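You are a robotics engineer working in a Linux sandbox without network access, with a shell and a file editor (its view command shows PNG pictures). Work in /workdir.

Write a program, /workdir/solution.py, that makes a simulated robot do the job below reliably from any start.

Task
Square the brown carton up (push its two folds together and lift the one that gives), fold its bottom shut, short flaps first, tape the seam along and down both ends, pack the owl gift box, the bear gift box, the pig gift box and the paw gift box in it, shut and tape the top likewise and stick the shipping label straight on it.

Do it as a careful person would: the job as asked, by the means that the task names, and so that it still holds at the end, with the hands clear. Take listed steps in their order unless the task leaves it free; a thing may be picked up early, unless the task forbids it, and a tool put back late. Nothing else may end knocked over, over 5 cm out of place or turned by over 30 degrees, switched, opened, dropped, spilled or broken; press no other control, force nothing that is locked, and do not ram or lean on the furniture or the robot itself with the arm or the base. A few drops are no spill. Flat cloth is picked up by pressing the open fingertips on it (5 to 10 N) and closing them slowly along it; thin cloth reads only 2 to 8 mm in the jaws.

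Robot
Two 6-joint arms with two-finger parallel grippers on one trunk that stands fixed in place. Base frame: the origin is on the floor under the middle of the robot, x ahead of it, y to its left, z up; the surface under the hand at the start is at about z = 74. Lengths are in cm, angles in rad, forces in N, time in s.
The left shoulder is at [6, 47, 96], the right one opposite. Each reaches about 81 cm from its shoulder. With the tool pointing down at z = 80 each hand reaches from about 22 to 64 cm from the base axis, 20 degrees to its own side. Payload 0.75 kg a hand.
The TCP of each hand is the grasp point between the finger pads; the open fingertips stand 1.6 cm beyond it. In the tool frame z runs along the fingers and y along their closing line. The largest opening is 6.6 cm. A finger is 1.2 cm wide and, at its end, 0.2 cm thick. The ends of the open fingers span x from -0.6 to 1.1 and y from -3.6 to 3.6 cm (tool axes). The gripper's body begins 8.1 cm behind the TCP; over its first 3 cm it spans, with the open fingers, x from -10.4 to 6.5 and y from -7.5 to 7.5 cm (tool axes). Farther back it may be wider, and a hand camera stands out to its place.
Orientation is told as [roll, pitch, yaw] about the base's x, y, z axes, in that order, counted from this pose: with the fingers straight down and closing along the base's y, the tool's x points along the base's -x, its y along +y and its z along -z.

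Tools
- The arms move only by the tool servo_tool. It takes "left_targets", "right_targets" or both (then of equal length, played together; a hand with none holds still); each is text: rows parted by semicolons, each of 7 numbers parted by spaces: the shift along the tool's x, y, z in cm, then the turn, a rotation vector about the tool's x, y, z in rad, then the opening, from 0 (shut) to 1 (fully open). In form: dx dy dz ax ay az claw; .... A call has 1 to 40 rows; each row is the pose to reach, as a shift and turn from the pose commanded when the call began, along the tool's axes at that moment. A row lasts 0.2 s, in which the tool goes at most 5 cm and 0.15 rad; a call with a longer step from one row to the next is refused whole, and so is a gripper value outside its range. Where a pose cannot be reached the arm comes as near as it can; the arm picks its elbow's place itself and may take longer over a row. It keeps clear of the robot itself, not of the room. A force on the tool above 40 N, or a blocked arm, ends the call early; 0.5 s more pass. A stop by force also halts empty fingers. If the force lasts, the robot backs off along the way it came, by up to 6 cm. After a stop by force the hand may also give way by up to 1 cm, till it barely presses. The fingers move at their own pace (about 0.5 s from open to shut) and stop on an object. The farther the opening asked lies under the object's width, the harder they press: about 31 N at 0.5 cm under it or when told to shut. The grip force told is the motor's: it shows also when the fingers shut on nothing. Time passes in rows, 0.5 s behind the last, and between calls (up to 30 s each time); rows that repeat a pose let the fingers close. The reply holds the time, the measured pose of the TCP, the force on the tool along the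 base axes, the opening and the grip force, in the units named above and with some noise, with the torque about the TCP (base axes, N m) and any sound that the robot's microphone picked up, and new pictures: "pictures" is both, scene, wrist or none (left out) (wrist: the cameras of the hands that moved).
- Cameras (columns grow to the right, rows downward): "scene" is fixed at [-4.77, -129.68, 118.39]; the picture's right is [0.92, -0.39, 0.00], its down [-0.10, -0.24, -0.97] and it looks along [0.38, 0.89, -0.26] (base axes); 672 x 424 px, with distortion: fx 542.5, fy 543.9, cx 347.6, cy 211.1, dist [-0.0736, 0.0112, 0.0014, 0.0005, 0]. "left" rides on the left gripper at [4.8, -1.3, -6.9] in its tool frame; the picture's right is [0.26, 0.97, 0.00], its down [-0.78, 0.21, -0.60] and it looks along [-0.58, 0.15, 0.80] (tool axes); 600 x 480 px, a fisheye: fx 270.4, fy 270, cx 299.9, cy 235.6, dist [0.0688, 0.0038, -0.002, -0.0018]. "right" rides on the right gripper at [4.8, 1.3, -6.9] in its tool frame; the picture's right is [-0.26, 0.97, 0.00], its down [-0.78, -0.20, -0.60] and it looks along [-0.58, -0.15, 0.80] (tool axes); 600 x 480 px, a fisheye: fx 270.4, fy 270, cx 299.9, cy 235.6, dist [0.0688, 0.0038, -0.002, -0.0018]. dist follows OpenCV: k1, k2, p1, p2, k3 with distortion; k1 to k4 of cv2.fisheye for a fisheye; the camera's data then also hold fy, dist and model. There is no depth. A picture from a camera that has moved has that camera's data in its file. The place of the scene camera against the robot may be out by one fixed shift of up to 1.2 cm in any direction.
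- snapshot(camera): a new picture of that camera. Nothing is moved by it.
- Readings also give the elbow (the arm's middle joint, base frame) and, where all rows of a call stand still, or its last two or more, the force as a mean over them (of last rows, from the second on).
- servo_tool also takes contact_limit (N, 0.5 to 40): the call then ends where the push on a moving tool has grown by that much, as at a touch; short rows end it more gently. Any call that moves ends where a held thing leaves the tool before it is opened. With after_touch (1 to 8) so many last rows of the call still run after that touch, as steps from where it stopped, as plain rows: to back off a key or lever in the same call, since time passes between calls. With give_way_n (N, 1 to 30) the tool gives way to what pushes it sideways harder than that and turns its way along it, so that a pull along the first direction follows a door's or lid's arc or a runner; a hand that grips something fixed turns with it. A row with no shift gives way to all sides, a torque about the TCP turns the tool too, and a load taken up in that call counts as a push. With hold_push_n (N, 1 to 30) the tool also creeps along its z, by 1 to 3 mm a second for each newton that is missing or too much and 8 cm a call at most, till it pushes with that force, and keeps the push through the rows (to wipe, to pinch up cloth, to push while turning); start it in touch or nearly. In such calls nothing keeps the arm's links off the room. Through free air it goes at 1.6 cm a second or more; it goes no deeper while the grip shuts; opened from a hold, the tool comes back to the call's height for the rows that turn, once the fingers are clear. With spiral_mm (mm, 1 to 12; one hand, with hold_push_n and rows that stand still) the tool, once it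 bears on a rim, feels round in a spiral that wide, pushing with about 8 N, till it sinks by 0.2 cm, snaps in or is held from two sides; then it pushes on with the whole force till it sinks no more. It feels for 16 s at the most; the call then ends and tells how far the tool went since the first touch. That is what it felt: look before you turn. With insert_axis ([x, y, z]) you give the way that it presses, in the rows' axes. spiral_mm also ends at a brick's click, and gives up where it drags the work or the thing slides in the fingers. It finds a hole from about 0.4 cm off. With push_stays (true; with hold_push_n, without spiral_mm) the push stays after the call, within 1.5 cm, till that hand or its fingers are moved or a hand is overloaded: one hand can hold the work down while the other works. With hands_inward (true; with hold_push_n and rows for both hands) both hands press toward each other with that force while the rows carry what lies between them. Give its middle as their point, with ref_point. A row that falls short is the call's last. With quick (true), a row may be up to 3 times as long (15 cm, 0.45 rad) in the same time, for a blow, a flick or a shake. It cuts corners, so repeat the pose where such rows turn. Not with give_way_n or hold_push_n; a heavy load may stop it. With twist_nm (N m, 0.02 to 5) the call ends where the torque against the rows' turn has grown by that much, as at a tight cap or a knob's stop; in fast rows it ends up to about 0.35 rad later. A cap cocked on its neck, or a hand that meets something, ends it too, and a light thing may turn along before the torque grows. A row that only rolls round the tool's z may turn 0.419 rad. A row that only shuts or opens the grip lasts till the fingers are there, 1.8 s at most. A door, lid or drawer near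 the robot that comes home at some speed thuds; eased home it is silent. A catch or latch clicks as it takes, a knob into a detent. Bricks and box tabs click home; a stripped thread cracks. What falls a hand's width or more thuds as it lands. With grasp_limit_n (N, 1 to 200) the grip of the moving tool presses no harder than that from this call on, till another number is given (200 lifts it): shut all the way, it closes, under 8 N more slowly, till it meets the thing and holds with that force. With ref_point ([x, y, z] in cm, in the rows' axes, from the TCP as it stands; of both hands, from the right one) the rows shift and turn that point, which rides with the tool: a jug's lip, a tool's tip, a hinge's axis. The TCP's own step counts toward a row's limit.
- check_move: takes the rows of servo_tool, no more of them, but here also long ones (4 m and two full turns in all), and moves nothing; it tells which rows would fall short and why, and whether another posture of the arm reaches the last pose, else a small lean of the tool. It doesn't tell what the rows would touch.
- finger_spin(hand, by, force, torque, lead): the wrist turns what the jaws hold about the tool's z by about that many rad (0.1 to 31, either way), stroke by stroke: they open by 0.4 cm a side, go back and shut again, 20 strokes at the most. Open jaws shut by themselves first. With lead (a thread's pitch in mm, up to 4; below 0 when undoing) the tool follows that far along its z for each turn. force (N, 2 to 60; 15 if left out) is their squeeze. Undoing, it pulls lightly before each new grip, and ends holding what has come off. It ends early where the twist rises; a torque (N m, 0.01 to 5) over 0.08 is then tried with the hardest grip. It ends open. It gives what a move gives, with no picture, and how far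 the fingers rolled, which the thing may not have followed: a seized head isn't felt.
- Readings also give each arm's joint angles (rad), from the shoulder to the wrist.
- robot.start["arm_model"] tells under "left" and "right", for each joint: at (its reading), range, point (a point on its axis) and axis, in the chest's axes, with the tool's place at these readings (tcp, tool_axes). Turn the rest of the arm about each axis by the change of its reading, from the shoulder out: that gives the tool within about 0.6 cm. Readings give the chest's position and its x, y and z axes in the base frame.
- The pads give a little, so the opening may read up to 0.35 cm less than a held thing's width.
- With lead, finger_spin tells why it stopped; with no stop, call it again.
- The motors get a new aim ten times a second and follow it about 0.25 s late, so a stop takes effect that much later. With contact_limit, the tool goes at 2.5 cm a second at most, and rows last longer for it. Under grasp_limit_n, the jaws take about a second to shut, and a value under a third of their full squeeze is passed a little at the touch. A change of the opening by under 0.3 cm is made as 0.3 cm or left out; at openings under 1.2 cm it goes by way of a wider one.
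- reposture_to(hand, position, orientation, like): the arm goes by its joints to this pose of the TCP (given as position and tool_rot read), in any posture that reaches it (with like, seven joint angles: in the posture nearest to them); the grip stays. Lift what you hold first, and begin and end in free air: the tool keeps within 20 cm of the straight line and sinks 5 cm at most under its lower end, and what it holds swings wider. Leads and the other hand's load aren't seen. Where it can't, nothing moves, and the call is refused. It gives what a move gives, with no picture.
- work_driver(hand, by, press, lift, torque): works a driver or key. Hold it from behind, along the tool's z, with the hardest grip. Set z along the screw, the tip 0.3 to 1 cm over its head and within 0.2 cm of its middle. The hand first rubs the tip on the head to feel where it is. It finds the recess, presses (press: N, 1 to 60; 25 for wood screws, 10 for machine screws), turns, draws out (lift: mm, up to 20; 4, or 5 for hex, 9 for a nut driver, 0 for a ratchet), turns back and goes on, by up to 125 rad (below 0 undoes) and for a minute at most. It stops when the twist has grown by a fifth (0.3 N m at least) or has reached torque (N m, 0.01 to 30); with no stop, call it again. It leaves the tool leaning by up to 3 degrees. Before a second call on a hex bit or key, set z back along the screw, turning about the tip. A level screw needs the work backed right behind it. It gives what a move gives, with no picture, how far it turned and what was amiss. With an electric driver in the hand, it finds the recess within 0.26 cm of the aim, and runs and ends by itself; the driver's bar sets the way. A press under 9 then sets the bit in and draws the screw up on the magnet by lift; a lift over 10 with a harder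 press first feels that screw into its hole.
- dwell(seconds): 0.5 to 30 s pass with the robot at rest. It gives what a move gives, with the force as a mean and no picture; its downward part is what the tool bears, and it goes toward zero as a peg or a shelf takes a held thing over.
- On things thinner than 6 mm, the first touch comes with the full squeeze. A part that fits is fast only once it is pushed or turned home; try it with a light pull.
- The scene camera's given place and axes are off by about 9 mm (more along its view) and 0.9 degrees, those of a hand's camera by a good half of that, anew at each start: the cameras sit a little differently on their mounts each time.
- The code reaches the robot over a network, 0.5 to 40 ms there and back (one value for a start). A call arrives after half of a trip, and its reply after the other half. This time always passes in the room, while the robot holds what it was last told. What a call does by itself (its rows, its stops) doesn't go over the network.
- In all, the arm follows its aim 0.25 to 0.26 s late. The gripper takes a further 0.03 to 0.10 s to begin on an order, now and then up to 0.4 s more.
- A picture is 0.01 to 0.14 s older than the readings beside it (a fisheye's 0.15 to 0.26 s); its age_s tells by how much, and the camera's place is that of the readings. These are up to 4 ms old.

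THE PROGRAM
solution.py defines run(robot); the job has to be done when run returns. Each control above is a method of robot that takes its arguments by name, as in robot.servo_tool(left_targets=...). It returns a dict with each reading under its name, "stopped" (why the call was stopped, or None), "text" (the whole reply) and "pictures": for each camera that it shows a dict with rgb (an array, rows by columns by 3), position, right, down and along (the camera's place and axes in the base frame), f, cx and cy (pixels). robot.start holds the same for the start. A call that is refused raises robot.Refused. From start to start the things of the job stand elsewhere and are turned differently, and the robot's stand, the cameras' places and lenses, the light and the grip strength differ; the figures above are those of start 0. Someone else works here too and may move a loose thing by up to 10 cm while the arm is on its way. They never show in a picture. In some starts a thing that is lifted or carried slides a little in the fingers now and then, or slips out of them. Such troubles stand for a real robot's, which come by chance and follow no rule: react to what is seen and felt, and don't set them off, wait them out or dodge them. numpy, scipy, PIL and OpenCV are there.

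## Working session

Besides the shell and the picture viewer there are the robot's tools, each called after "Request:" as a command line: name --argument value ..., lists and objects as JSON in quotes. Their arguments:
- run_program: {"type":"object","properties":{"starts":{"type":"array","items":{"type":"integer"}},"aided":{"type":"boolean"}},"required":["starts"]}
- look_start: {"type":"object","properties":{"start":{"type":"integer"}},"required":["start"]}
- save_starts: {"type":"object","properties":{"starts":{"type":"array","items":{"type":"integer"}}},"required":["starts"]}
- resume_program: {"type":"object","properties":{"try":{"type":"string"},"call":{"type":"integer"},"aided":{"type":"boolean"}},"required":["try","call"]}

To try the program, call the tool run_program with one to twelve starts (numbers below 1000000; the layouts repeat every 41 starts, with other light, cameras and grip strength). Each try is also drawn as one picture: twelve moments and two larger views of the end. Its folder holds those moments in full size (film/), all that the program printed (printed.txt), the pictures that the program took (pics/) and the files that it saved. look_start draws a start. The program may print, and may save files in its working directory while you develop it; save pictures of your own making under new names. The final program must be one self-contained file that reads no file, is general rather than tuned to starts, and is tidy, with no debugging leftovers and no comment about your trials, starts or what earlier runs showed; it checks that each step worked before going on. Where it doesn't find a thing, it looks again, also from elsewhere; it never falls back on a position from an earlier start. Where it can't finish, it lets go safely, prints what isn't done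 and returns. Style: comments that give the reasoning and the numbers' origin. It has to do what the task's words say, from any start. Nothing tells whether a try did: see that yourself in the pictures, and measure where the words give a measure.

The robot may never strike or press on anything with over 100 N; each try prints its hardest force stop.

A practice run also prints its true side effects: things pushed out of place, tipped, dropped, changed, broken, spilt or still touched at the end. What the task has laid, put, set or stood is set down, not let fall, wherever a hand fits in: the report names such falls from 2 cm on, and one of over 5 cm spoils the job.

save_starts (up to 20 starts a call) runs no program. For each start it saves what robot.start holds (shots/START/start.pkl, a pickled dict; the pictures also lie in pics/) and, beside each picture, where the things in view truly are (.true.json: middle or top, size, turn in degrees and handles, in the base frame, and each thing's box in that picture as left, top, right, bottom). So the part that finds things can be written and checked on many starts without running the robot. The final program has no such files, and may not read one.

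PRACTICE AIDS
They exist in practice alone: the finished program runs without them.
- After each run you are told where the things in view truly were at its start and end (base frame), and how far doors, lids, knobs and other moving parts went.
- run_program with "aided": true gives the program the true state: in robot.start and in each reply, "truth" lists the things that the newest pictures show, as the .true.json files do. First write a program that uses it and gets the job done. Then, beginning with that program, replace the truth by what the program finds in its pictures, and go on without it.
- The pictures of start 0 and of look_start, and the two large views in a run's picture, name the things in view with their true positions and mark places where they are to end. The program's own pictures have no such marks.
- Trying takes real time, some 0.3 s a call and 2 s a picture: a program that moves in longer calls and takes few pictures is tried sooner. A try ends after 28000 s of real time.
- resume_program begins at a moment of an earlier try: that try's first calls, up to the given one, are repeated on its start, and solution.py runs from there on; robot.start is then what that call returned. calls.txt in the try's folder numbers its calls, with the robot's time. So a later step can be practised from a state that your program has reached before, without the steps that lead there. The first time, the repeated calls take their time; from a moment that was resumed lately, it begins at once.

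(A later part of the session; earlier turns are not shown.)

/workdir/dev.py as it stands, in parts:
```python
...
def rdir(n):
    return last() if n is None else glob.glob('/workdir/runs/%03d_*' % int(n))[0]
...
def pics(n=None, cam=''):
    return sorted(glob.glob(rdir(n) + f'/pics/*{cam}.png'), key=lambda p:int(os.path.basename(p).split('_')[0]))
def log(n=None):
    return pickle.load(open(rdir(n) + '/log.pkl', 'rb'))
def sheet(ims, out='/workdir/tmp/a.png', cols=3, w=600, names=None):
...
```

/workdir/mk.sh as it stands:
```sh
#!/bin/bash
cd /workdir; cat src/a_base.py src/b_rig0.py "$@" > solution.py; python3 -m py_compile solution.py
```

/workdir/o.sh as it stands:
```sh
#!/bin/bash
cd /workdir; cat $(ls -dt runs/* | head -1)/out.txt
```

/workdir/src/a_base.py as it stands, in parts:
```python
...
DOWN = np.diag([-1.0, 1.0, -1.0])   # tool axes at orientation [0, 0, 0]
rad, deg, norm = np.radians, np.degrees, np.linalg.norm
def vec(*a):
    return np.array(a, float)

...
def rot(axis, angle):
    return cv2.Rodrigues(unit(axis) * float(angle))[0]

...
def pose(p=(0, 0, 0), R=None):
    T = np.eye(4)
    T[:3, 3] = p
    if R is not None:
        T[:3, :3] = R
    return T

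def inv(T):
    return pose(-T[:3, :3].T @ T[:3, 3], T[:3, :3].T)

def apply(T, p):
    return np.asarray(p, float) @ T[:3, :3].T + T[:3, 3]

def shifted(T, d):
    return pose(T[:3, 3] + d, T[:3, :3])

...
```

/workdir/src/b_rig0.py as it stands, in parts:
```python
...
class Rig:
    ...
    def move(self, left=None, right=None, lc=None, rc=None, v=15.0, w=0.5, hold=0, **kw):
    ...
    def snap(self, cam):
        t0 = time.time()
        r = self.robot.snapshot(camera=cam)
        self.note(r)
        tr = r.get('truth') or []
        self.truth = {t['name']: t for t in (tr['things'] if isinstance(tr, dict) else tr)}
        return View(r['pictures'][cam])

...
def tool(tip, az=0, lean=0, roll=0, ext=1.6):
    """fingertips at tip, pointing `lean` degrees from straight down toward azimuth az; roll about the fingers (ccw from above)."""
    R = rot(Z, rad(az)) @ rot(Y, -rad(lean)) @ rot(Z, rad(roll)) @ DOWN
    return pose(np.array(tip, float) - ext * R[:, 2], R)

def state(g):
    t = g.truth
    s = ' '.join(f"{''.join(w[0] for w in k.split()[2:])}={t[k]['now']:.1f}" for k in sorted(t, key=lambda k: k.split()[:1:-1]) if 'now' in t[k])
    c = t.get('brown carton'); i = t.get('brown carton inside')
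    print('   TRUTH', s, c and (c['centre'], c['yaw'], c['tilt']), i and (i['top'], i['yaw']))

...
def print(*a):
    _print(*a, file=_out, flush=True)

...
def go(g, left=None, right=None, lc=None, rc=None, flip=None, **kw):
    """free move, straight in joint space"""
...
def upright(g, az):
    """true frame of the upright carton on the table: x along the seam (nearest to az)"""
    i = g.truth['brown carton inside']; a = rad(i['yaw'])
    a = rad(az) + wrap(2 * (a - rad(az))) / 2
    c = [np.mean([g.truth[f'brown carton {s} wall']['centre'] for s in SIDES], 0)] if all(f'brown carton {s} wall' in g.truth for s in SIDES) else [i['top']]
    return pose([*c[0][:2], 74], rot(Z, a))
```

```bash
cd /workdir; cat >> src/b_rig0.py <<'E'

ROLLER = vec(23.45, -3.3, 0)
GRIP = pose([4.2, 0, -0.5], DOWN)
def gun_pose(K, x, z, tilt, y=0):
    R = rot(Y, rad(tilt)) @ np.column_stack([-Z, -X, Y])
    return K @ pose([x, y, z], R) @ pose(-ROLLER) @ GRIP
def roller(g, K):
    T = inv(K) @ g.now['right'] @ inv(GRIP) @ pose(ROLLER)
    t = g.truth.get('red tape gun')
    print('   ROLLER', T[:3, 3].round(1), 'tilt', round(deg(np.arctan2(-T[0, 0], -T[2, 0]))), t and ('gun mid', apply(GRIP @ inv(g.now['right']), t['centre']).round(1), 'handle', apply(GRIP @ inv(g.now['right']), t['handles'][0]).round(1)), [ (k, v) for k, v in g.truth.items() if 'tape' in k and 'gun' not in k])
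E
cat > exp/e22.py <<'E'
def main(g):
    g.snap('scene'); K = g.mem['K'] = upright(g, 145)
    G = g.mem['G'] = pose([41.5, -46.7, 76.9], rot(Z, rad(6))) @ GRIP
    go(g, right=shifted(G, 8 * Z), rc=0.8)
    g.move(right=G, v=8); g.move(rc=0, hold=4, pictures='scene'); roller(g, K)
    g.move(right=shifted(G, 15 * Z), v=8, pictures='both'); roller(g, K)
    L = lambda z, x=7: K @ tool([x, 0, z], 160, 35)
    go(g, left=L(28), lc=1)
    g.move(left=L(17.3), v=5, pictures='both'); state(g); roller(g, K)
    go(g, right=gun_pose(K, -18, 22, -10), pictures='scene'); roller(g, K)
    for p in [(-15, 13.5, -10), (-10.5, 13.5, -10), (-10.8, 17.5, -10), (-11.5, 19.5, -5), (-8, 19, 0), (0, 19, 0)]:
        g.move(right=gun_pose(K, *p), v=4, pictures='both'); state(g); roller(g, K)
E
./mk.sh exp/e22.py; python3 dry.py 27 16 -v
```

```text
#2 rows=6 {} ('r', [0.02, 0.32, 1.88, 0.01, 0.92, -0.1])
#3 rows=5 {} ('r', [0.02, 0.52, 1.92, 0.02, 0.7, -0.1])
#4 rows=5 {} ('r', [0.02, 0.52, 1.92, 0.02, 0.7, -0.1])
#5 rows=10 {} ('r', [0.02, 0.2, 1.78, 0.01, 1.14, -0.1])
#6 rows=6 {} ('l', [1.19, 0.39, 1.25, -0.13, 0.9, 0.25])
#7 rows=11 {} ('l', [1.2, 0.49, 1.48, -0.19, 0.59, 0.32])
#8 rows=28 {} ('r', [0.15, 0.12, 1.8, 1.92, 0.84, 1.26])
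#9 rows=12 {} ('r', [0.21, 0.21, 2.02, 2.18, 0.94, 0.88])
#10 rows=6 {} ('r', [0.32, 0.12, 2.13, 2.31, 0.89, 0.79])
#11 rows=6 {} ('r', [0.3, 0.04, 2.05, 2.2, 0.81, 0.94])
#12 rows=4 {} ('r', [0.33, -0.02, 2.03, 2.15, 0.75, 0.92])
#13 rows=7 {} ('r', [0.47, -0.1, 2.14, 2.34, 0.66, 0.69])
#14 rows=10 {} ('r', [0.74, -0.18, 2.23, 2.75, 0.53, 0.35])
dry end 14 calls 227 s
```

Request:
resume_program --try "027_start16" --call 63 --aided true

```text
start 16: the program ran to its end; ended at 228 s after 14 calls; force stops 0; side effects: pk carton back bottom is still touched; pk carton front bottom is still touched; pk gun is still touched; picture: runs/028_start16/film.png
truly, at the start (base frame, cm): brown carton middle [40.6, -7.4, 74.2], turned -103.0 degrees; owl gift box middle [35.8, 28.1, 76.1], turned -113.0 degrees; brown carton inside top [36.3, -6.4, 82.3], turned -103.0 degrees; bear gift box middle [26.8, 28.5, 75.6], turned -78.0 degrees; pig gift box middle [41.0, 12.7, 75.7], turned -110.0 degrees; paw gift box middle [31.7, 13.2, 75.4], turned -90.0 degrees; shipping label middle [48.9, 24.8, 81.5], turned -59.0 degrees; label feeder middle [51.1, 26.2, 77.7], turned -59.0 degrees; brown carton left bottom flap middle [32.8, -2.5, 74.8], turned to 0.0 degrees (shut 90.0, open 0.0); brown carton front bottom flap middle [31.7, -5.4, 74.2], turned to 0.0 degrees (shut 90.0, open 0.0); brown carton back bottom flap middle [28.1, -20.9, 75.1], turned to 0.0 degrees (shut 90.0, open 0.0); brown carton left wall middle [41.3, -4.5, 74.8], turned to 2.0 degrees (shut 90.0, open 0.0); brown carton right bottom flap middle [27.8, -23.9, 74.5], turned to -0.0 degrees (shut 90.0, open 0.0); brown carton back wall middle [37.0, -23.0, 75.1], turned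 to 178.0 degrees (shut 90.0, open 0.0); brown carton right wall middle [36.3, -26.0, 74.5], turned to 2.0 degrees (shut 90.0, open 0.0); brown carton left top flap middle [49.8, -6.5, 74.8], turned to 0.0 degrees (shut 90.0, open 0.0)
truly, at the end (base frame, cm): brown carton middle [31.1, -17.7, 87.1], turned -37.0 degrees; brown carton inside top [36.0, -11.2, 91.6], turned -37.0 degrees; pig gift box middle [41.6, 13.6, 75.7], turned -102.0 degrees; brown carton left bottom flap middle [30.2, -6.7, 91.8], turned to 90.1 degrees (shut 90.0, open 0.0); brown carton left wall middle [26.9, -4.4, 87.1], turned to 91.1 degrees (shut 90.0, open 0.0); red tape gun middle [41.9, -10.8, 106.9], turned 52.0 degrees; brown carton back bottom flap middle [38.2, -7.7, 92.2], turned to 90.3 degrees (shut 90.0, open 0.0); brown carton front bottom flap middle [33.5, -14.5, 92.2], turned to 90.3 degrees (shut 90.0, open 0.0); brown carton back wall middle [40.7, -4.5, 87.1], turned to 88.9 degrees (shut 90.0, open 0.0); brown carton right bottom flap middle [41.5, -15.4, 91.8], turned to 90.1 degrees (shut 90.0, open 0.0); brown carton left top flap middle [26.9, -4.3, 78.4], turned to -0.1 degrees (shut 90.0, open 0.0); brown carton front top flap middle [31.2, -17.6, 78.0], turned to 2.1 degrees (shut 90.0, open 0.0); brown carton right wall middle [44.8, -17.8, 87.1], turned to 91.1 degrees (shut 90.0, open 0.0); brown carton right top flap middle [44.8, -17.8, 78.4], turned to 0.0 degrees (shut 90.0, open 0.0); label feeder middle [50.3, 26.7, 77.7], turned -65.0 degrees
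truly, parts that move: brown carton left bottom flap turns from 90 (shut) to 0 (open) degrees: 0 at the start, 0 to 90.1 on the way, 90.1 at the end; brown carton front bottom flap turns from 90 (shut) to 0 (open) degrees: 0 at the start, -1.5 to 90.3 on the way, 90.3 at the end; brown carton back bottom flap turns from 90 (shut) to 0 (open) degrees: 0 at the start, 0 to 90.3 on the way, 90.3 at the end; brown carton left wall turns from 90 (shut) to 0 (open) degrees: 2 at the start, 2 to 91.5 on the way, 91.1 at the end; brown carton right bottom flap turns from 90 (shut) to 0 (open) degrees: -0 at the start, -0 to 90.1 on the way, 90.1 at the end; brown carton back wall turns from 90 (shut) to 0 (open) degrees: 178 at the start, 88.5 to 178 on the way, 88.9 at the end; brown carton right wall turns from 90 (shut) to 0 (open) degrees: 2 at the start, 2 to 91.5 on the way, 91.1 at the end; brown carton left top flap turns from 90 (shut) to 0 (open) degrees: 0 at the start, -0.1 to 0 on the way, -0.1 at the end
```

```bash
cd /workdir; ./o.sh; python3 dev.py scene 3 500 '-9:'
```

```text
restored /workdir/runs/027_start16/cmds.pkl 15
#2 t=199 r p=45.6 -46.1 84.3 e=-0.0 0.1 -0.1 er=1 F=3 -1 -1 w=5.29
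#3 t=200 r p=45.5 -46.1 76.4 e=-0.2 0.2 0.0 er=1 F=0 0 0 w=5.29
#4 t=202 r p=45.5 -46.1 76.3 e=-0.2 0.1 -0.1 er=1 F=0 0 4 w=2.24
   ROLLER [-45.3  11.5   2.7] tilt 90 ('gun mid', array([9.5, 1.7, 0.1]), 'handle', array([0.2, 0.1, 0. ])) []
#5 t=205 r p=45.4 -46.4 90.7 e=-0.3 -0.1 -0.7 er=2 F=1 1 -6 w=2.17
   ROLLER [-45.2  11.7  16.6] tilt 88 ('gun mid', array([ 9.1,  1.9, -3.9]), 'handle', array([ 1.9, -0.1,  2. ])) []
#6 t=206 l p=29.9 -6.4 103.2 e=0.2 -0.3 -0.2 er=1 F=1 -5 1 w=6.58
#7 t=209 l p=29.6 -6.6 94.7 e=-0.1 -0.5 2.1 er=2 F=-2 4 14 w=6.51
   TRUTH bbf=90.3 fbf=90.3 lbf=90.1 rbf=90.1 ftf=2.0 ltf=-0.1 rtf=0.0 bw=88.8 lw=91.2 rw=91.2 ([31.1, -17.7, 87.1], -37.0, 90) ([36.0, -11.2, 91.6], -37.0)
   ROLLER [-45.2  11.7  16.6] tilt 88 ('gun mid', array([ 9. ,  1.9, -3.9]), 'handle', array([ 1.9, -0.1,  2.1])) []
#8 t=215 r p=56.0 -25.9 112.9 e=0.3 -0.4 -1.5 er=2 F=3 -0 -5 w=2.17
   ROLLER [-17.9   0.7  20.7] tilt -12 ('gun mid', array([ 9.4,  1.2, -4.4]), 'handle', array([ 2.1, -0.7,  1.2])) []
#9 t=218 r p=53.2 -23.9 105.2 e=-0.2 -0.3 -0.6 er=1 F=0 -0 -2 w=2.17
   TRUTH bbf=90.3 fbf=90.3 lbf=90.1 rbf=90.1 ftf=2.0 ltf=-0.1 rtf=0.0 bw=88.9 lw=91.1 rw=91.1 ([31.1, -17.7, 87.1], -37.0, 90) ([36.0, -11.2, 91.6], -37.0)
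   ROLLER [-14.7   0.6  13. ] tilt -11 ('gun mid', array([ 9.2,  1.1, -4.5]), 'handle', array([ 1.9, -0.8,  1.4])) []
#10 t=220 r p=49.7 -21.2 104.9 e=-0.1 -0.2 -1.0 er=2 F=3 1 -6 w=2.17
   TRUTH bbf=90.3 fbf=90.3 lbf=90.1 rbf=90.1 ftf=2.0 ltf=-0.1 rtf=0.0 bw=88.9 lw=91.1 rw=91.1 ([31.1, -17.7, 87.1], -37.0, 90) ([36.0, -11.2, 91.6], -37.0)
   ROLLER [-10.2   0.7  12.7] tilt -11 ('gun mid', array([ 9.1,  1.1, -4.3]), 'handle', array([ 1.9, -0.8,  1.4])) []
#11 t=222 r p=50.1 -21.5 108.9 e=0.1 -0.3 -1.0 er=2 F=2 1 -7 w=2.17
   TRUTH bbf=90.3 fbf=90.3 lbf=90.1 rbf=90.1 ftf=2.0 ltf=-0.1 rtf=0.0 bw=88.9 lw=91.1 rw=91.1 ([31.1, -17.7, 87.1], -37.0, 90) ([36.0, -11.2, 91.6], -37.0)
   ROLLER [-10.6   0.7  16.7] tilt -12 ('gun mid', array([ 9.3,  1.1, -4.4]), 'handle', array([ 1.9, -0.8,  1.3])) []
#12 t=223 r p=49.2 -20.9 111.3 e=-0.0 -0.3 -1.0 er=2 F=1 -1 -6 w=2.17
   TRUTH bbf=90.3 fbf=90.3 lbf=90.1 rbf=90.1 ftf=2.0 ltf=-0.1 rtf=0.0 bw=88.9 lw=91.1 rw=91.1 ([31.1, -17.7, 87.1], -37.0, 90) ([36.0, -11.2, 91.6], -37.0)
   ROLLER [-11.3   0.7  18.6] tilt -6 ('gun mid', array([ 9.2,  1.2, -4.4]), 'handle', array([ 1.9, -0.8,  1.4])) []
#13 t=225 r p=45.2 -17.8 111.3 e=0.1 -0.3 -1.0 er=2 F=3 1 -5 w=2.17
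   TRUTH bbf=90.3 fbf=90.3 lbf=90.1 rbf=90.1 ftf=2.1 ltf=-0.1 rtf=0.0 bw=88.9 lw=91.1 rw=91.1 ([31.1, -17.7, 87.1], -37.0, 90) ([36.0, -11.2, 91.6], -37.0)
   ROLLER [-7.8  0.6 18.1] tilt -1 ('gun mid', array([ 9. ,  1.2, -4.3]), 'handle', array([ 1.7, -0.8,  1.4])) []
#14 t=228 r p=38.6 -13.1 111.6 e=-0.1 -0.4 -0.7 er=2 F=3 1 -5 w=2.17
   TRUTH bbf=90.3 fbf=90.3 lbf=90.1 rbf=90.1 ftf=2.1 ltf=-0.1 rtf=0.0 bw=88.9 lw=91.1 rw=91.1 ([31.1, -17.7, 87.1], -37.0, 90) ([36.0, -11.2, 91.6], -37.0)
   ROLLER [ 0.1  0.8 18.4] tilt -1 ('gun mid', array([ 8.8,  1.3, -4.4]), 'handle', array([ 1.5, -0.6,  1.5])) []
```

View /workdir/tmp/a.png

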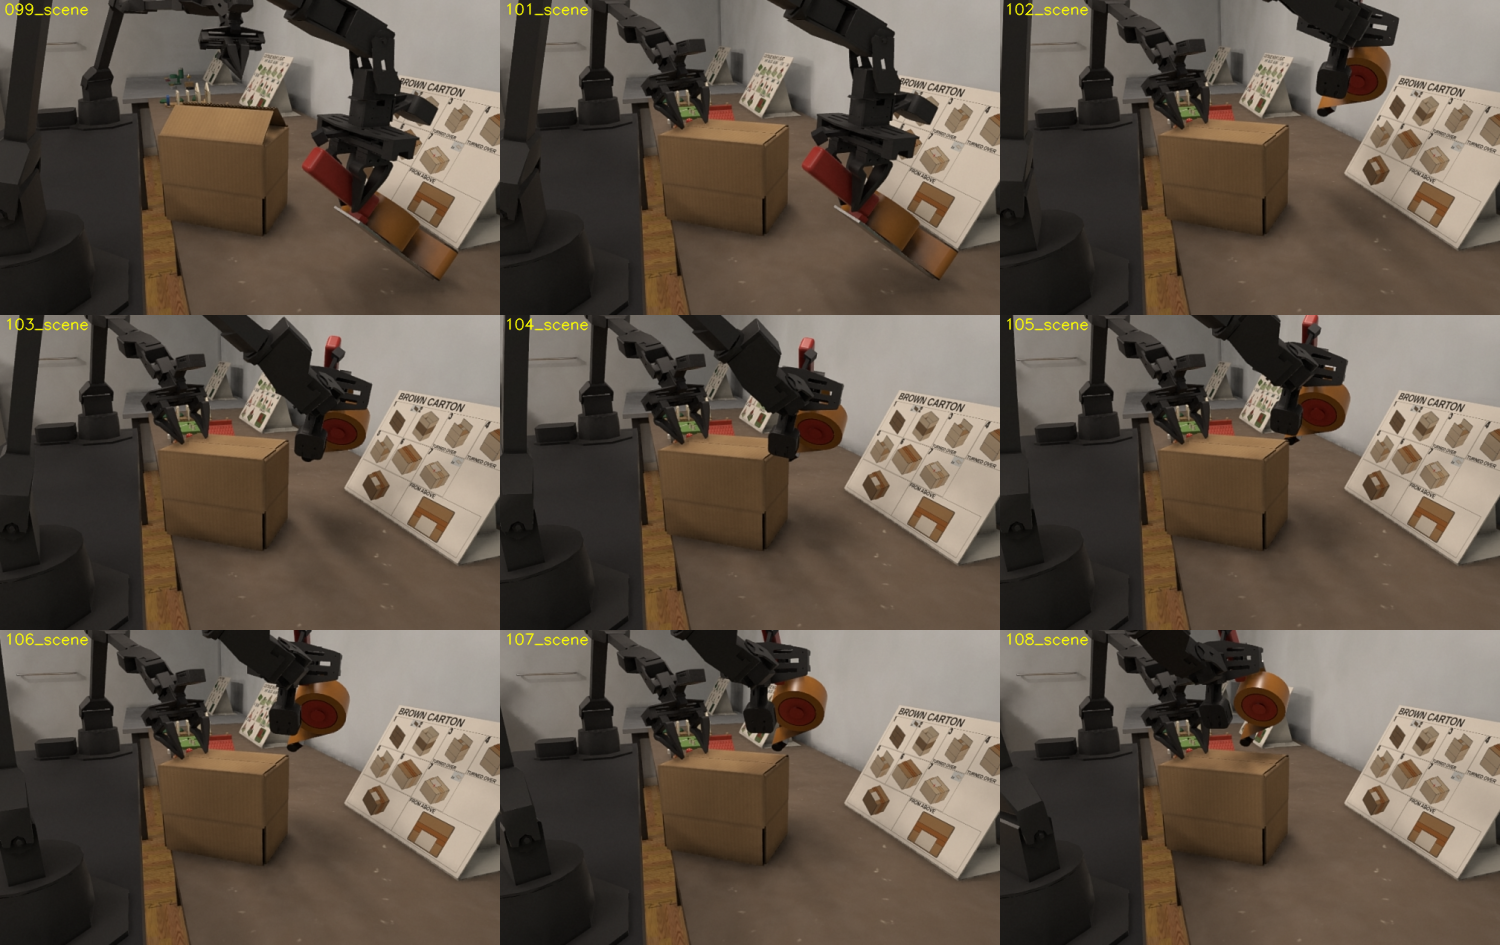

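```bash
cd /workdir
cat > exp/e23.py <<'E'
GRIP = inv(pose([1.8, -0.75, 1.4], rot(Y, rad(38.5)) @ rot(Z, rad(1)))) @ GRIP
def main(g):
    K = g.mem['K']
    go(g, right=gun_pose(K, -17, 20, -5), pictures='scene'); roller(g, K)
    for p in [(-15, 14, -5), (-10.5, 14, -5), (-10.8, 18, -5), (-11.5, 20.2, -5), (-8, 19.7, 0), (0, 19.7, 0)]:
        g.move(right=gun_pose(K, *p), v=4, pictures='scene'); state(g); roller(g, K)
    g.snap('left'); g.snap('right')
E
./mk.sh exp/e23.py; python3 dry.py 28 7 -v
```

```text
#1 rows=26 {} ('r', [0.23, 0.16, 1.36, 0.71, 1.01, 2.3])
#2 rows=8 {} ('r', [0.27, 0.13, 1.62, 0.8, 0.83, 2.15])
#3 rows=6 {} ('r', [0.36, 0.04, 1.72, 0.76, 0.75, 2.23])
#4 rows=6 {} ('r', [0.35, 0.03, 1.59, 0.68, 0.86, 2.34])
#5 rows=3 {} ('r', [0.33, 0.06, 1.5, 0.65, 0.93, 2.39])
#6 rows=7 {} ('r', [0.49, -0.06, 1.64, 0.5, 0.79, 2.51])
#7 rows=10 {} ('r', [0.72, -0.15, 1.73, 0.28, 0.69, 2.82])
dry end 9 calls 226 s
```

Request:
resume_program --try "028_start16" --call 70 --aided true

```text
start 16: the program ran to its end; ended at 226 s after 9 calls; force stops 0; side effects: pk carton back bottom is still touched; pk carton front bottom is still touched; pk gun is still touched; picture: runs/029_start16/film.png
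truly, at the start (base frame, cm): brown carton middle [40.6, -7.4, 74.2], turned -103.0 degrees; owl gift box middle [35.8, 28.1, 76.1], turned -113.0 degrees; brown carton inside top [36.3, -6.4, 82.3], turned -103.0 degrees; bear gift box middle [26.8, 28.5, 75.6], turned -78.0 degrees; pig gift box middle [41.0, 12.7, 75.7], turned -110.0 degrees; paw gift box middle [31.7, 13.2, 75.4], turned -90.0 degrees; shipping label middle [48.9, 24.8, 81.5], turned -59.0 degrees; label feeder middle [51.1, 26.2, 77.7], turned -59.0 degrees; brown carton left bottom flap middle [32.8, -2.5, 74.8], turned to 0.0 degrees (shut 90.0, open 0.0); brown carton front bottom flap middle [31.7, -5.4, 74.2], turned to 0.0 degrees (shut 90.0, open 0.0); brown carton back bottom flap middle [28.1, -20.9, 75.1], turned to 0.0 degrees (shut 90.0, open 0.0); brown carton left wall middle [41.3, -4.5, 74.8], turned to 2.0 degrees (shut 90.0, open 0.0); brown carton right bottom flap middle [27.8, -23.9, 74.5], turned to -0.0 degrees (shut 90.0, open 0.0); brown carton back wall middle [37.0, -23.0, 75.1], turned to 178.0 degrees (shut 90.0, open 0.0); brown carton right wall middle [36.3, -26.0, 74.5], turned to 2.0 degrees (shut 90.0, open 0.0); brown carton left top flap middle [49.8, -6.5, 74.8], turned to 0.0 degrees (shut 90.0, open 0.0)
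truly, at the end (base frame, cm): brown carton middle [31.1, -17.7, 87.1], turned -37.0 degrees; brown carton inside top [36.0, -11.2, 91.6], turned -37.0 degrees; pig gift box middle [41.6, 13.6, 75.7], turned -102.0 degrees; brown carton left bottom flap middle [30.2, -6.8, 91.8], turned to 90.2 degrees (shut 90.0, open 0.0); brown carton left wall middle [26.9, -4.4, 87.1], turned to 91.1 degrees (shut 90.0, open 0.0); brown carton back bottom flap middle [38.2, -7.7, 92.2], turned to 90.3 degrees (shut 90.0, open 0.0); red tape gun middle [39.8, -15.8, 107.7], turned -130.0 degrees; brown carton front bottom flap middle [33.5, -14.5, 92.2], turned to 90.3 degrees (shut 90.0, open 0.0); brown carton back wall middle [40.7, -4.5, 87.1], turned to 88.9 degrees (shut 90.0, open 0.0); brown carton right bottom flap middle [41.5, -15.4, 91.8], turned to 90.1 degrees (shut 90.0, open 0.0); brown carton left top flap middle [26.9, -4.4, 78.4], turned to -0.1 degrees (shut 90.0, open 0.0); brown carton front top flap middle [31.2, -17.6, 78.0], turned to 2.2 degrees (shut 90.0, open 0.0); brown carton right wall middle [44.8, -17.8, 87.1], turned to 91.1 degrees (shut 90.0, open 0.0); brown carton right top flap middle [44.8, -17.8, 78.4], turned to 0.0 degrees (shut 90.0, open 0.0)
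truly, parts that move: brown carton left bottom flap turns from 90 (shut) to 0 (open) degrees: 0 at the start, 0 to 90.2 on the way, 90.2 at the end; brown carton front bottom flap turns from 90 (shut) to 0 (open) degrees: 0 at the start, 0 to 90.3 on the way, 90.3 at the end; brown carton back bottom flap turns from 90 (shut) to 0 (open) degrees: 0 at the start, 0 to 90.3 on the way, 90.3 at the end; brown carton left wall turns from 90 (shut) to 0 (open) degrees: 2 at the start, 2 to 91.5 on the way, 91.1 at the end; brown carton right bottom flap turns from 90 (shut) to 0 (open) degrees: -0 at the start, -0 to 90.1 on the way, 90.1 at the end; brown carton back wall turns from 90 (shut) to 0 (open) degrees: 178 at the start, 88.5 to 178 on the way, 88.9 at the end; brown carton right wall turns from 90 (shut) to 0 (open) degrees: 2 at the start, 2 to 91.5 on the way, 91.1 at the end; brown carton left top flap turns from 90 (shut) to 0 (open) degrees: 0 at the start, -0.1 to 0 on the way, -0.1 at the end
```

```bash
cd /workdir; ./o.sh | sed 's/bbf=90.3 fbf=90.3 lbf=90.1 rbf=90.1//'; python3 dev.py all 3 500 '-9:'
```

```text
restored /workdir/runs/028_start16/cmds.pkl 7
#1 t=215 r p=54.1 -25.2 112.9 e=0.1 -0.4 -1.1 er=2 F=1 -1 -5 w=2.17
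   ROLLER [-16.7   0.6  19.1] tilt -7 ('gun mid', array([9.5, 2.3, 0.5]), 'handle', array([0.3, 0.4, 0.1])) []
#2 t=217 r p=52.3 -23.9 107.0 e=-0.0 -0.3 -1.0 er=2 F=4 0 -4 w=2.17
   TRUTH  ftf=2.0 ltf=-0.1 bw=88.9 lw=91.1 rw=91.1 ([31.1, -17.7, 87.1], -37.0, 90) ([36.0, -11.2, 91.6], -37.0)
   ROLLER [-14.7   0.6  13.2] tilt -6 ('gun mid', array([9.5, 2.3, 0.5]), 'handle', array([0.2, 0.3, 0.1])) []
#3 t=219 r p=49.2 -22.0 107.2 e=0.5 -1.1 -0.7 er=1 F=6 -1 -3 w=2.17
   TRUTH  ftf=2.1 ltf=-0.1 bw=88.9 lw=91.1 rw=91.1 ([31.1, -17.7, 87.1], -37.0, 90) ([36.0, -11.2, 91.6], -37.0)
   ROLLER [-11.8   1.   13.2] tilt -4 ('gun mid', array([9.5, 2.4, 0.5]), 'handle', array([0.1, 0.4, 0.1])) []
#4 t=221 r p=49.4 -21.9 111.1 e=0.4 -0.8 -0.8 er=1 F=3 -0 -6 w=2.17
   TRUTH  ftf=2.1 ltf=-0.1 bw=88.9 lw=91.1 rw=91.1 ([31.1, -17.7, 87.1], -37.0, 90) ([36.0, -11.2, 91.6], -37.0)
   ROLLER [-11.6   0.8  17.1] tilt -5 ('gun mid', array([9.5, 2.4, 0.6]), 'handle', array([0.2, 0.4, 0.1])) []
#5 t=222 r p=49.5 -22.0 113.5 e=-0.0 -0.5 -0.6 er=1 F=-3 -1 -5 w=2.17
   TRUTH  ftf=2.1 ltf=-0.1 bw=88.9 lw=91.1 rw=91.1 ([31.1, -17.7, 87.1], -37.0, 90) ([36.0, -11.2, 91.6], -37.0)
   ROLLER [-11.4   0.7  19.7] tilt -6 ('gun mid', array([9.5, 2.4, 0.5]), 'handle', array([0.2, 0.4, 0.2])) []
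#6 t=224 r p=46.2 -19.9 113.9 e=0.8 -1.6 -0.2 er=3 F=6 -1 -1 w=2.18
   TRUTH  ftf=2.1 ltf=-0.1 bw=88.9 lw=91.1 rw=91.1 ([31.1, -17.7, 87.1], -37.0, 90) ([36.0, -11.2, 91.6], -37.0)
   ROLLER [-10.5   0.9  19.3] tilt 3 ('gun mid', array([9.5, 2.5, 0.5]), 'handle', array([0.2, 0.4, 0.2])) []
#7 t=226 r p=38.9 -14.1 114.4 e=-0.1 -0.5 0.4 er=1 F=3 2 2 w=2.18
   TRUTH bbf=90.3 fbf=90.3 lbf=90.2 rbf=90.1 ftf=2.2 ltf=-0.1 bw=88.9 lw=91.1 rw=91.1 ([31.1, -17.7, 87.1], -37.0, 90) ([36.0, -11.2, 91.6], -37.0)
   ROLLER [ 0.   0.4 20.1] tilt -1 ('gun mid', array([9.8, 2.6, 0.9]), 'handle', array([0.4, 0.8, 0.1])) []
```

View /workdir/tmp/a.png

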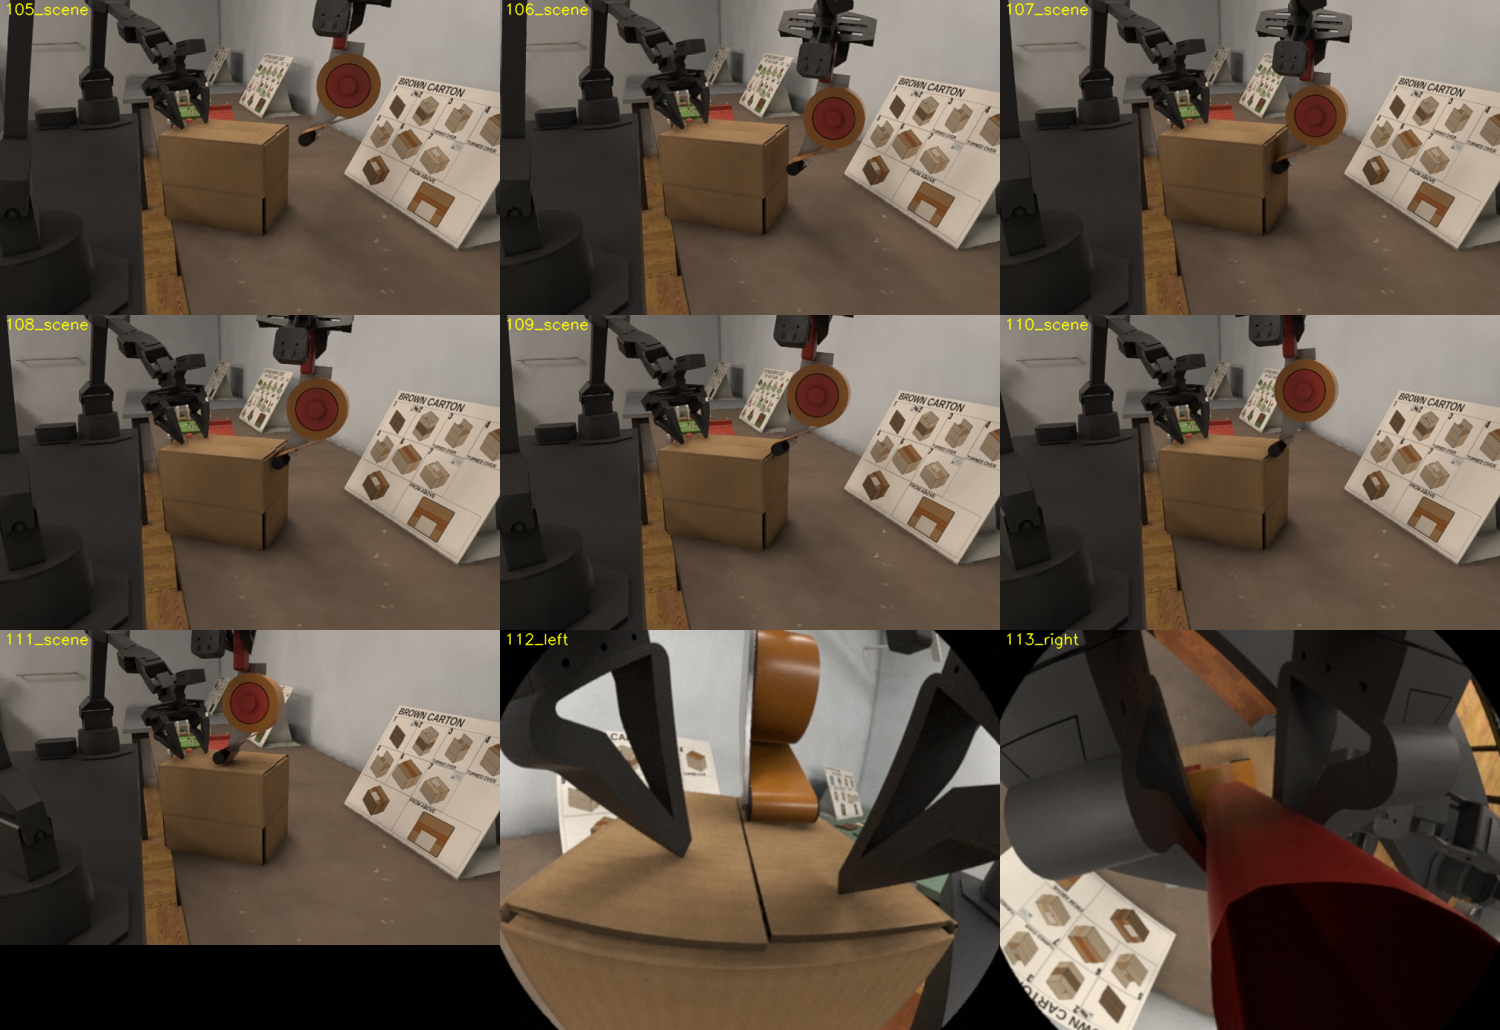

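```bash
cd /workdir; python3 -c "
from dev import *
def crop(f,x,y,r,flip=False):
    im=np.array(Image.open(f).convert('RGB'))
    if flip: im=im[::-1,::-1]
    return im[max(0,y-r):y+r,max(0,x-r):x+r]
d=rdir(29)+'/pics/'
ims=[crop(d+'105_scene.png',440,160,60),crop(d+'107_scene.png',395,200,60),crop(d+'111_scene.png',315,145,60)]
ims+=[rdir(4)+'/pics/%03d_right.png'%i for i in (7,9,13)]
sheet(ims,cols=3,w=500)"
```

```text
(no output)
```

View /workdir/tmp/a.png

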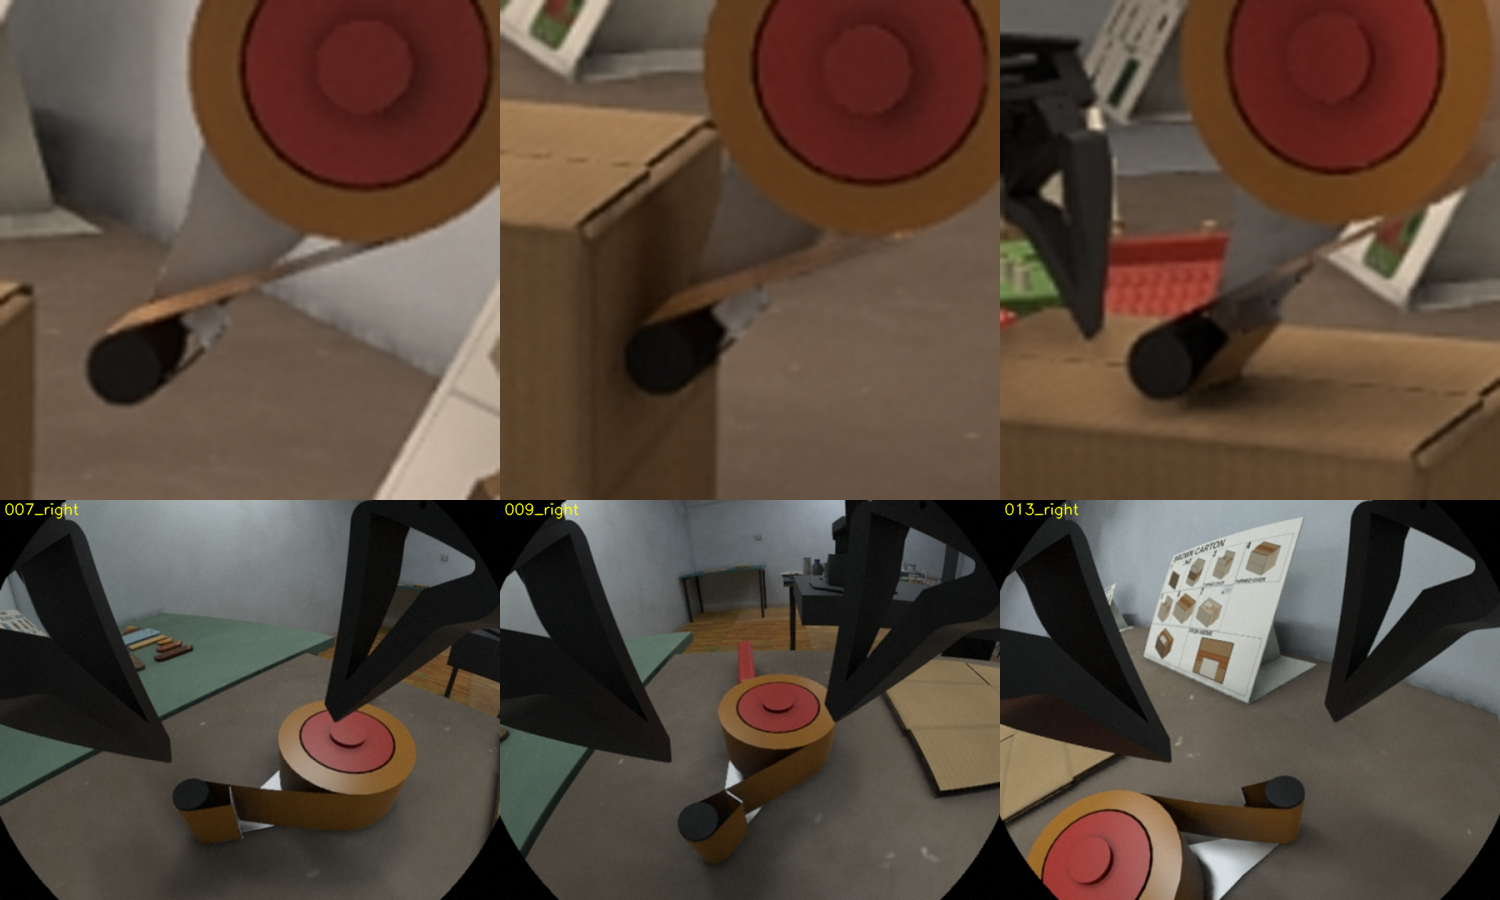

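```bash
cd /workdir; cat > exp/e24.py <<'E'
GRIP = inv(pose([1.8, -0.75, 1.4], rot(Y, rad(38.5)) @ rot(Z, rad(1))) @ pose([0.3, 0.5, 0.1], rot(Y, -rad(5)))) @ GRIP
def main(g):
    K = g.mem['K']
    g.move(right=[gun_pose(K, 0, 24, 0), gun_pose(K, -9, 23, 0)], v=6, pictures='scene'); g.snap('left')
    for p in [(-9, 19.7, 0), (-6, 19.7, 0), (-6, 18.5, 10), (-3, 18.5, 20), (0, 18.5, 20), (0, 24, 20)]:
        g.move(right=gun_pose(K, *p, -0.5), v=4, pictures='scene'); roller(g, K); g.snap('left')
E
./mk.sh exp/e24.py
```

```text
(no output)
```

Request:
resume_program --try "029_start16" --call 77 --aided true

```text
start 16: the program ran to its end; ended at 237 s after 14 calls; force stops 0; side effects: pk carton back bottom is still touched; pk carton front bottom is still touched; pk gun is still touched; picture: runs/030_start16/film.png
truly, at the start (base frame, cm): brown carton middle [40.6, -7.4, 74.2], turned -103.0 degrees; owl gift box middle [35.8, 28.1, 76.1], turned -113.0 degrees; brown carton inside top [36.3, -6.4, 82.3], turned -103.0 degrees; bear gift box middle [26.8, 28.5, 75.6], turned -78.0 degrees; pig gift box middle [41.0, 12.7, 75.7], turned -110.0 degrees; paw gift box middle [31.7, 13.2, 75.4], turned -90.0 degrees; shipping label middle [48.9, 24.8, 81.5], turned -59.0 degrees; label feeder middle [51.1, 26.2, 77.7], turned -59.0 degrees; brown carton left bottom flap middle [32.8, -2.5, 74.8], turned to 0.0 degrees (shut 90.0, open 0.0); brown carton front bottom flap middle [31.7, -5.4, 74.2], turned to 0.0 degrees (shut 90.0, open 0.0); brown carton back bottom flap middle [28.1, -20.9, 75.1], turned to 0.0 degrees (shut 90.0, open 0.0); brown carton left wall middle [41.3, -4.5, 74.8], turned to 2.0 degrees (shut 90.0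, open 0.0); brown carton right bottom flap middle [27.8, -23.9, 74.5], turned to -0.0 degrees (shut 90.0, open 0.0); brown carton back wall middle [37.0, -23.0, 75.1], turned to 178.0 degrees (shut 90.0, open 0.0); brown carton right wall middle [36.3, -26.0, 74.5], turned to 2.0 degrees (shut 90.0, open 0.0); brown carton left top flap middle [49.8, -6.5, 74.8], turned to 0.0 degrees (shut 90.0, open 0.0)
truly, at the end (base frame, cm): brown carton middle [31.1, -17.7, 87.1], turned -37.0 degrees; brown carton inside top [36.0, -11.2, 91.6], turned -37.0 degrees; bear gift box middle [26.8, 28.5, 75.6], turned -78.0 degrees; pig gift box middle [41.6, 13.6, 75.7], turned -102.0 degrees; brown carton left bottom flap middle [30.2, -6.8, 91.8], turned to 90.2 degrees (shut 90.0, open 0.0); brown carton left wall middle [26.9, -4.4, 87.1], turned to 91.1 degrees (shut 90.0, open 0.0); brown carton back bottom flap middle [38.2, -7.7, 92.2], turned to 90.3 degrees (shut 90.0, open 0.0); red tape gun middle [39.8, -14.3, 108.6], turned -38.0 degrees; brown carton front bottom flap middle [33.5, -14.5, 92.2], turned to 90.3 degrees (shut 90.0, open 0.0); brown carton back wall middle [40.7, -4.5, 87.1], turned to 88.9 degrees (shut 90.0, open 0.0); brown carton right bottom flap middle [41.5, -15.5, 91.8], turned to 90.2 degrees (shut 90.0, open 0.0); brown carton left top flap middle [26.9, -4.4, 78.4], turned to -0.1 degrees (shut 90.0, open 0.0); brown carton front top flap middle [31.2, -17.6, 78.0], turned to 2.1 degrees (shut 90.0, open 0.0); brown carton right wall middle [44.8, -17.8, 87.1], turned to 91.1 degrees (shut 90.0, open 0.0); brown carton right top flap middle [44.8, -17.8, 78.4], turned to 0.0 degrees (shut 90.0, open 0.0)
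truly, parts that move: brown carton left bottom flap turns from 90 (shut) to 0 (open) degrees: 0 at the start, 0 to 90.2 on the way, 90.2 at the end; brown carton front bottom flap turns from 90 (shut) to 0 (open) degrees: 0 at the start, 0 to 90.3 on the way, 90.3 at the end; brown carton back bottom flap turns from 90 (shut) to 0 (open) degrees: 0 at the start, 0 to 90.3 on the way, 90.3 at the end; brown carton left wall turns from 90 (shut) to 0 (open) degrees: 2 at the start, 2 to 91.2 on the way, 91.1 at the end; brown carton right bottom flap turns from 90 (shut) to 0 (open) degrees: -0 at the start, -0 to 90.2 on the way, 90.2 at the end; brown carton back wall turns from 90 (shut) to 0 (open) degrees: 178 at the start, 88.8 to 178 on the way, 88.9 at the end; brown carton right wall turns from 90 (shut) to 0 (open) degrees: 2 at the start, 2 to 91.2 on the way, 91.1 at the end; brown carton left top flap turns from 90 (shut) to 0 (open) degrees: 0 at the start, -0.1 to 0 on the way, -0.1 at the end
```

```bash
cd /workdir; ./o.sh ; python3 -c "
from dev import *
ims=[np.array(Image.open(f).convert('RGB'))[::-1,::-1][60:380,150:470] for f in pics(None,'left')[-7:]]+[np.array(Image.open(pics(None,'scene')[-1]).convert('RGB'))[0:260,180:440]]
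sheet(ims,cols=4,w=380)"
```

```text
restored /workdir/runs/029_start16/cmds.pkl 7
#1 t=229 r p=46.1 -19.0 117.1 e=0.1 -0.6 -0.6 er=1 F=-3 -2 -6 w=2.18
#3 t=231 r p=46.4 -18.4 114.5 e=0.1 -0.4 0.1 er=2 F=-0 -1 2 w=2.18
   NOTE heard rip
   ROLLER [-8.7 -0.3 19.9] tilt -2 ('gun mid', array([ 9.6,  1.8, -0. ]), 'handle', array([ 0.2, -0. ,  0.1])) []
#5 t=232 r p=43.9 -16.6 114.5 e=-0.0 -0.5 0.1 er=1 F=4 0 1 w=2.17
   NOTE heard rip
   ROLLER [-5.9 -0.  19.9] tilt -1 ('gun mid', array([9.6, 1.9, 0. ]), 'handle', array([ 0.3, -0. ,  0. ])) []
#7 t=234 r p=40.6 -14.3 114.7 e=-0.4 -0.3 1.3 er=2 F=1 1 6 w=2.17
   ROLLER [-5.4 -0.6 19.8] tilt 9 ('gun mid', array([9.4, 2. , 0.1]), 'handle', array([ 0.1,  0. , -0.1])) []
#9 t=236 r p=37.8 -12.2 114.3 e=0.0 0.0 0.0 er=0 F=2 2 3 w=2.17
   NOTE right hand out of reach, approached as far as the arm can row 6 (row 6: joint 6 at its end (1 is at the shoulder); short by 0.4 cm and 0.017 rad)
   ROLLER [-4.8 -0.5 19.5] tilt 17 ('gun mid', array([9.4, 2.2, 0.1]), 'handle', array([ 0.1,  0.2, -0. ])) []
#11 t=236 r p=37.4 -11.9 114.3 e=0.0 0.0 0.0 er=0 F=1 -0 5 w=2.17
   NOTE right hand out of reach, approached as far as the arm can row 1 (row 1: joint 6 at its end (1 is at the shoulder); short by 0.7 cm and 0.017 rad)
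   ROLLER [-4.7 -0.4 19.5] tilt 17 ('gun mid', array([9.4, 2.2, 0.1]), 'handle', array([ 0.1,  0.1, -0. ])) []
#13 t=237 r p=36.9 -11.7 114.3 e=0.0 0.0 0.0 er=0 F=-2 -2 -2 w=2.17
   NOTE right hand out of reach, approached as far as the arm can row 2 (row 2: joint 6 at its end (1 is at the shoulder); short by 0.9 cm and 0.017 rad)
   NOTE heard rip
   ROLLER [-3.8  0.1 19.5] tilt 17 ('gun mid', array([9.4, 2.2, 0.1]), 'handle', array([ 0.1,  0.2, -0. ])) []
```

View /workdir/tmp/a.png

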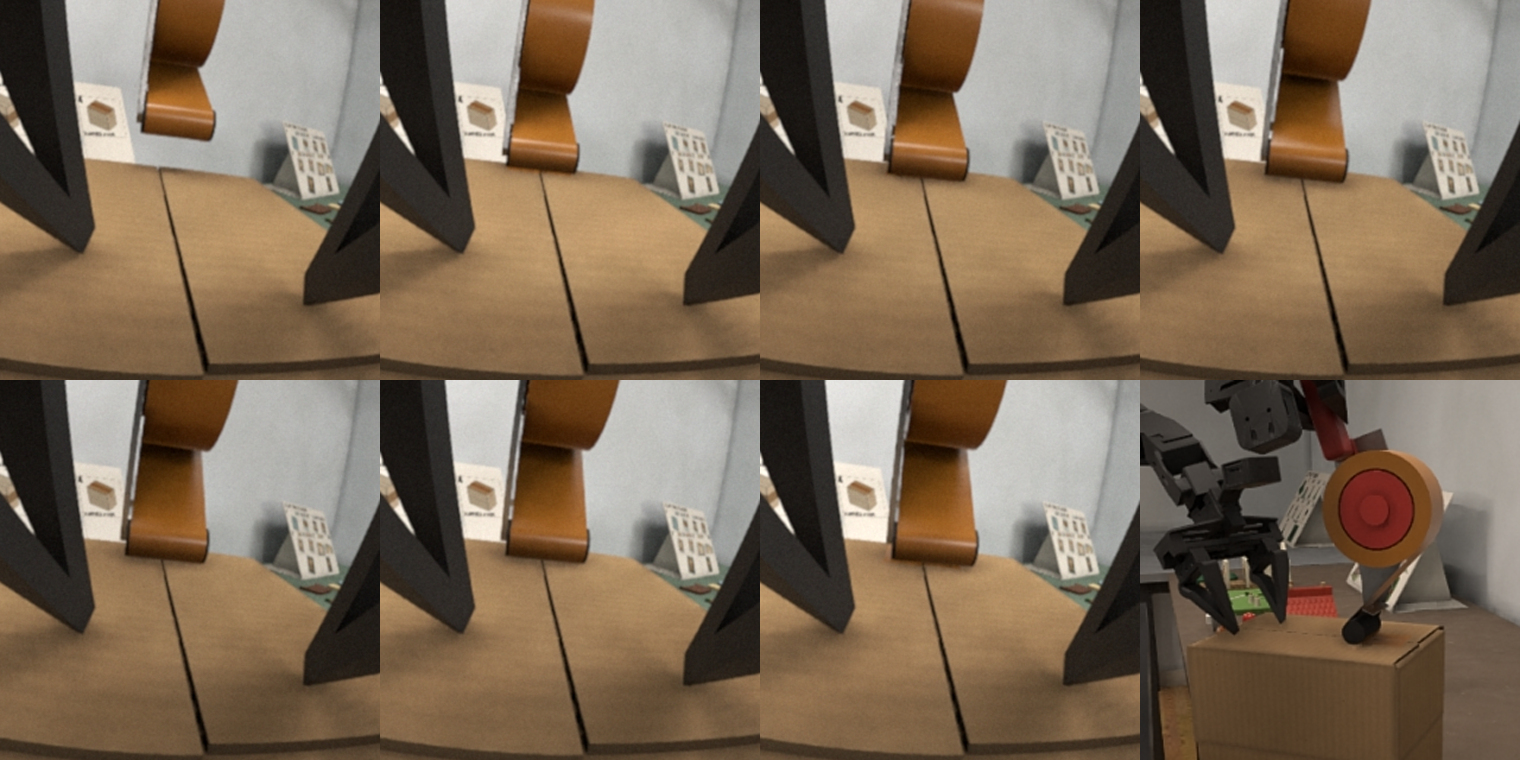

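```bash
cd /workdir; python3 -c "
from dev import *
ims=[np.array(Image.open(f).convert('RGB'))[110:210,280:410] for f in pics(None,'scene')[-6:]]
sheet(ims,cols=3,w=500)
for e in log():
    if 'heard' in e['reply']: print([l for l in e['reply']['text'].split('\n') if 'heard' in l])
"; ls runs/030*/film
```

```text
['heard: rip']
['heard: rip']
['heard: rip']
00_206s.png
01_219s.png
02_226s.png
03_229s.png
04_231s.png
05_232s.png
06_232s.png
07_234s.png
08_235s.png
09_236s.png
10_237s.png
11_237s.png
```

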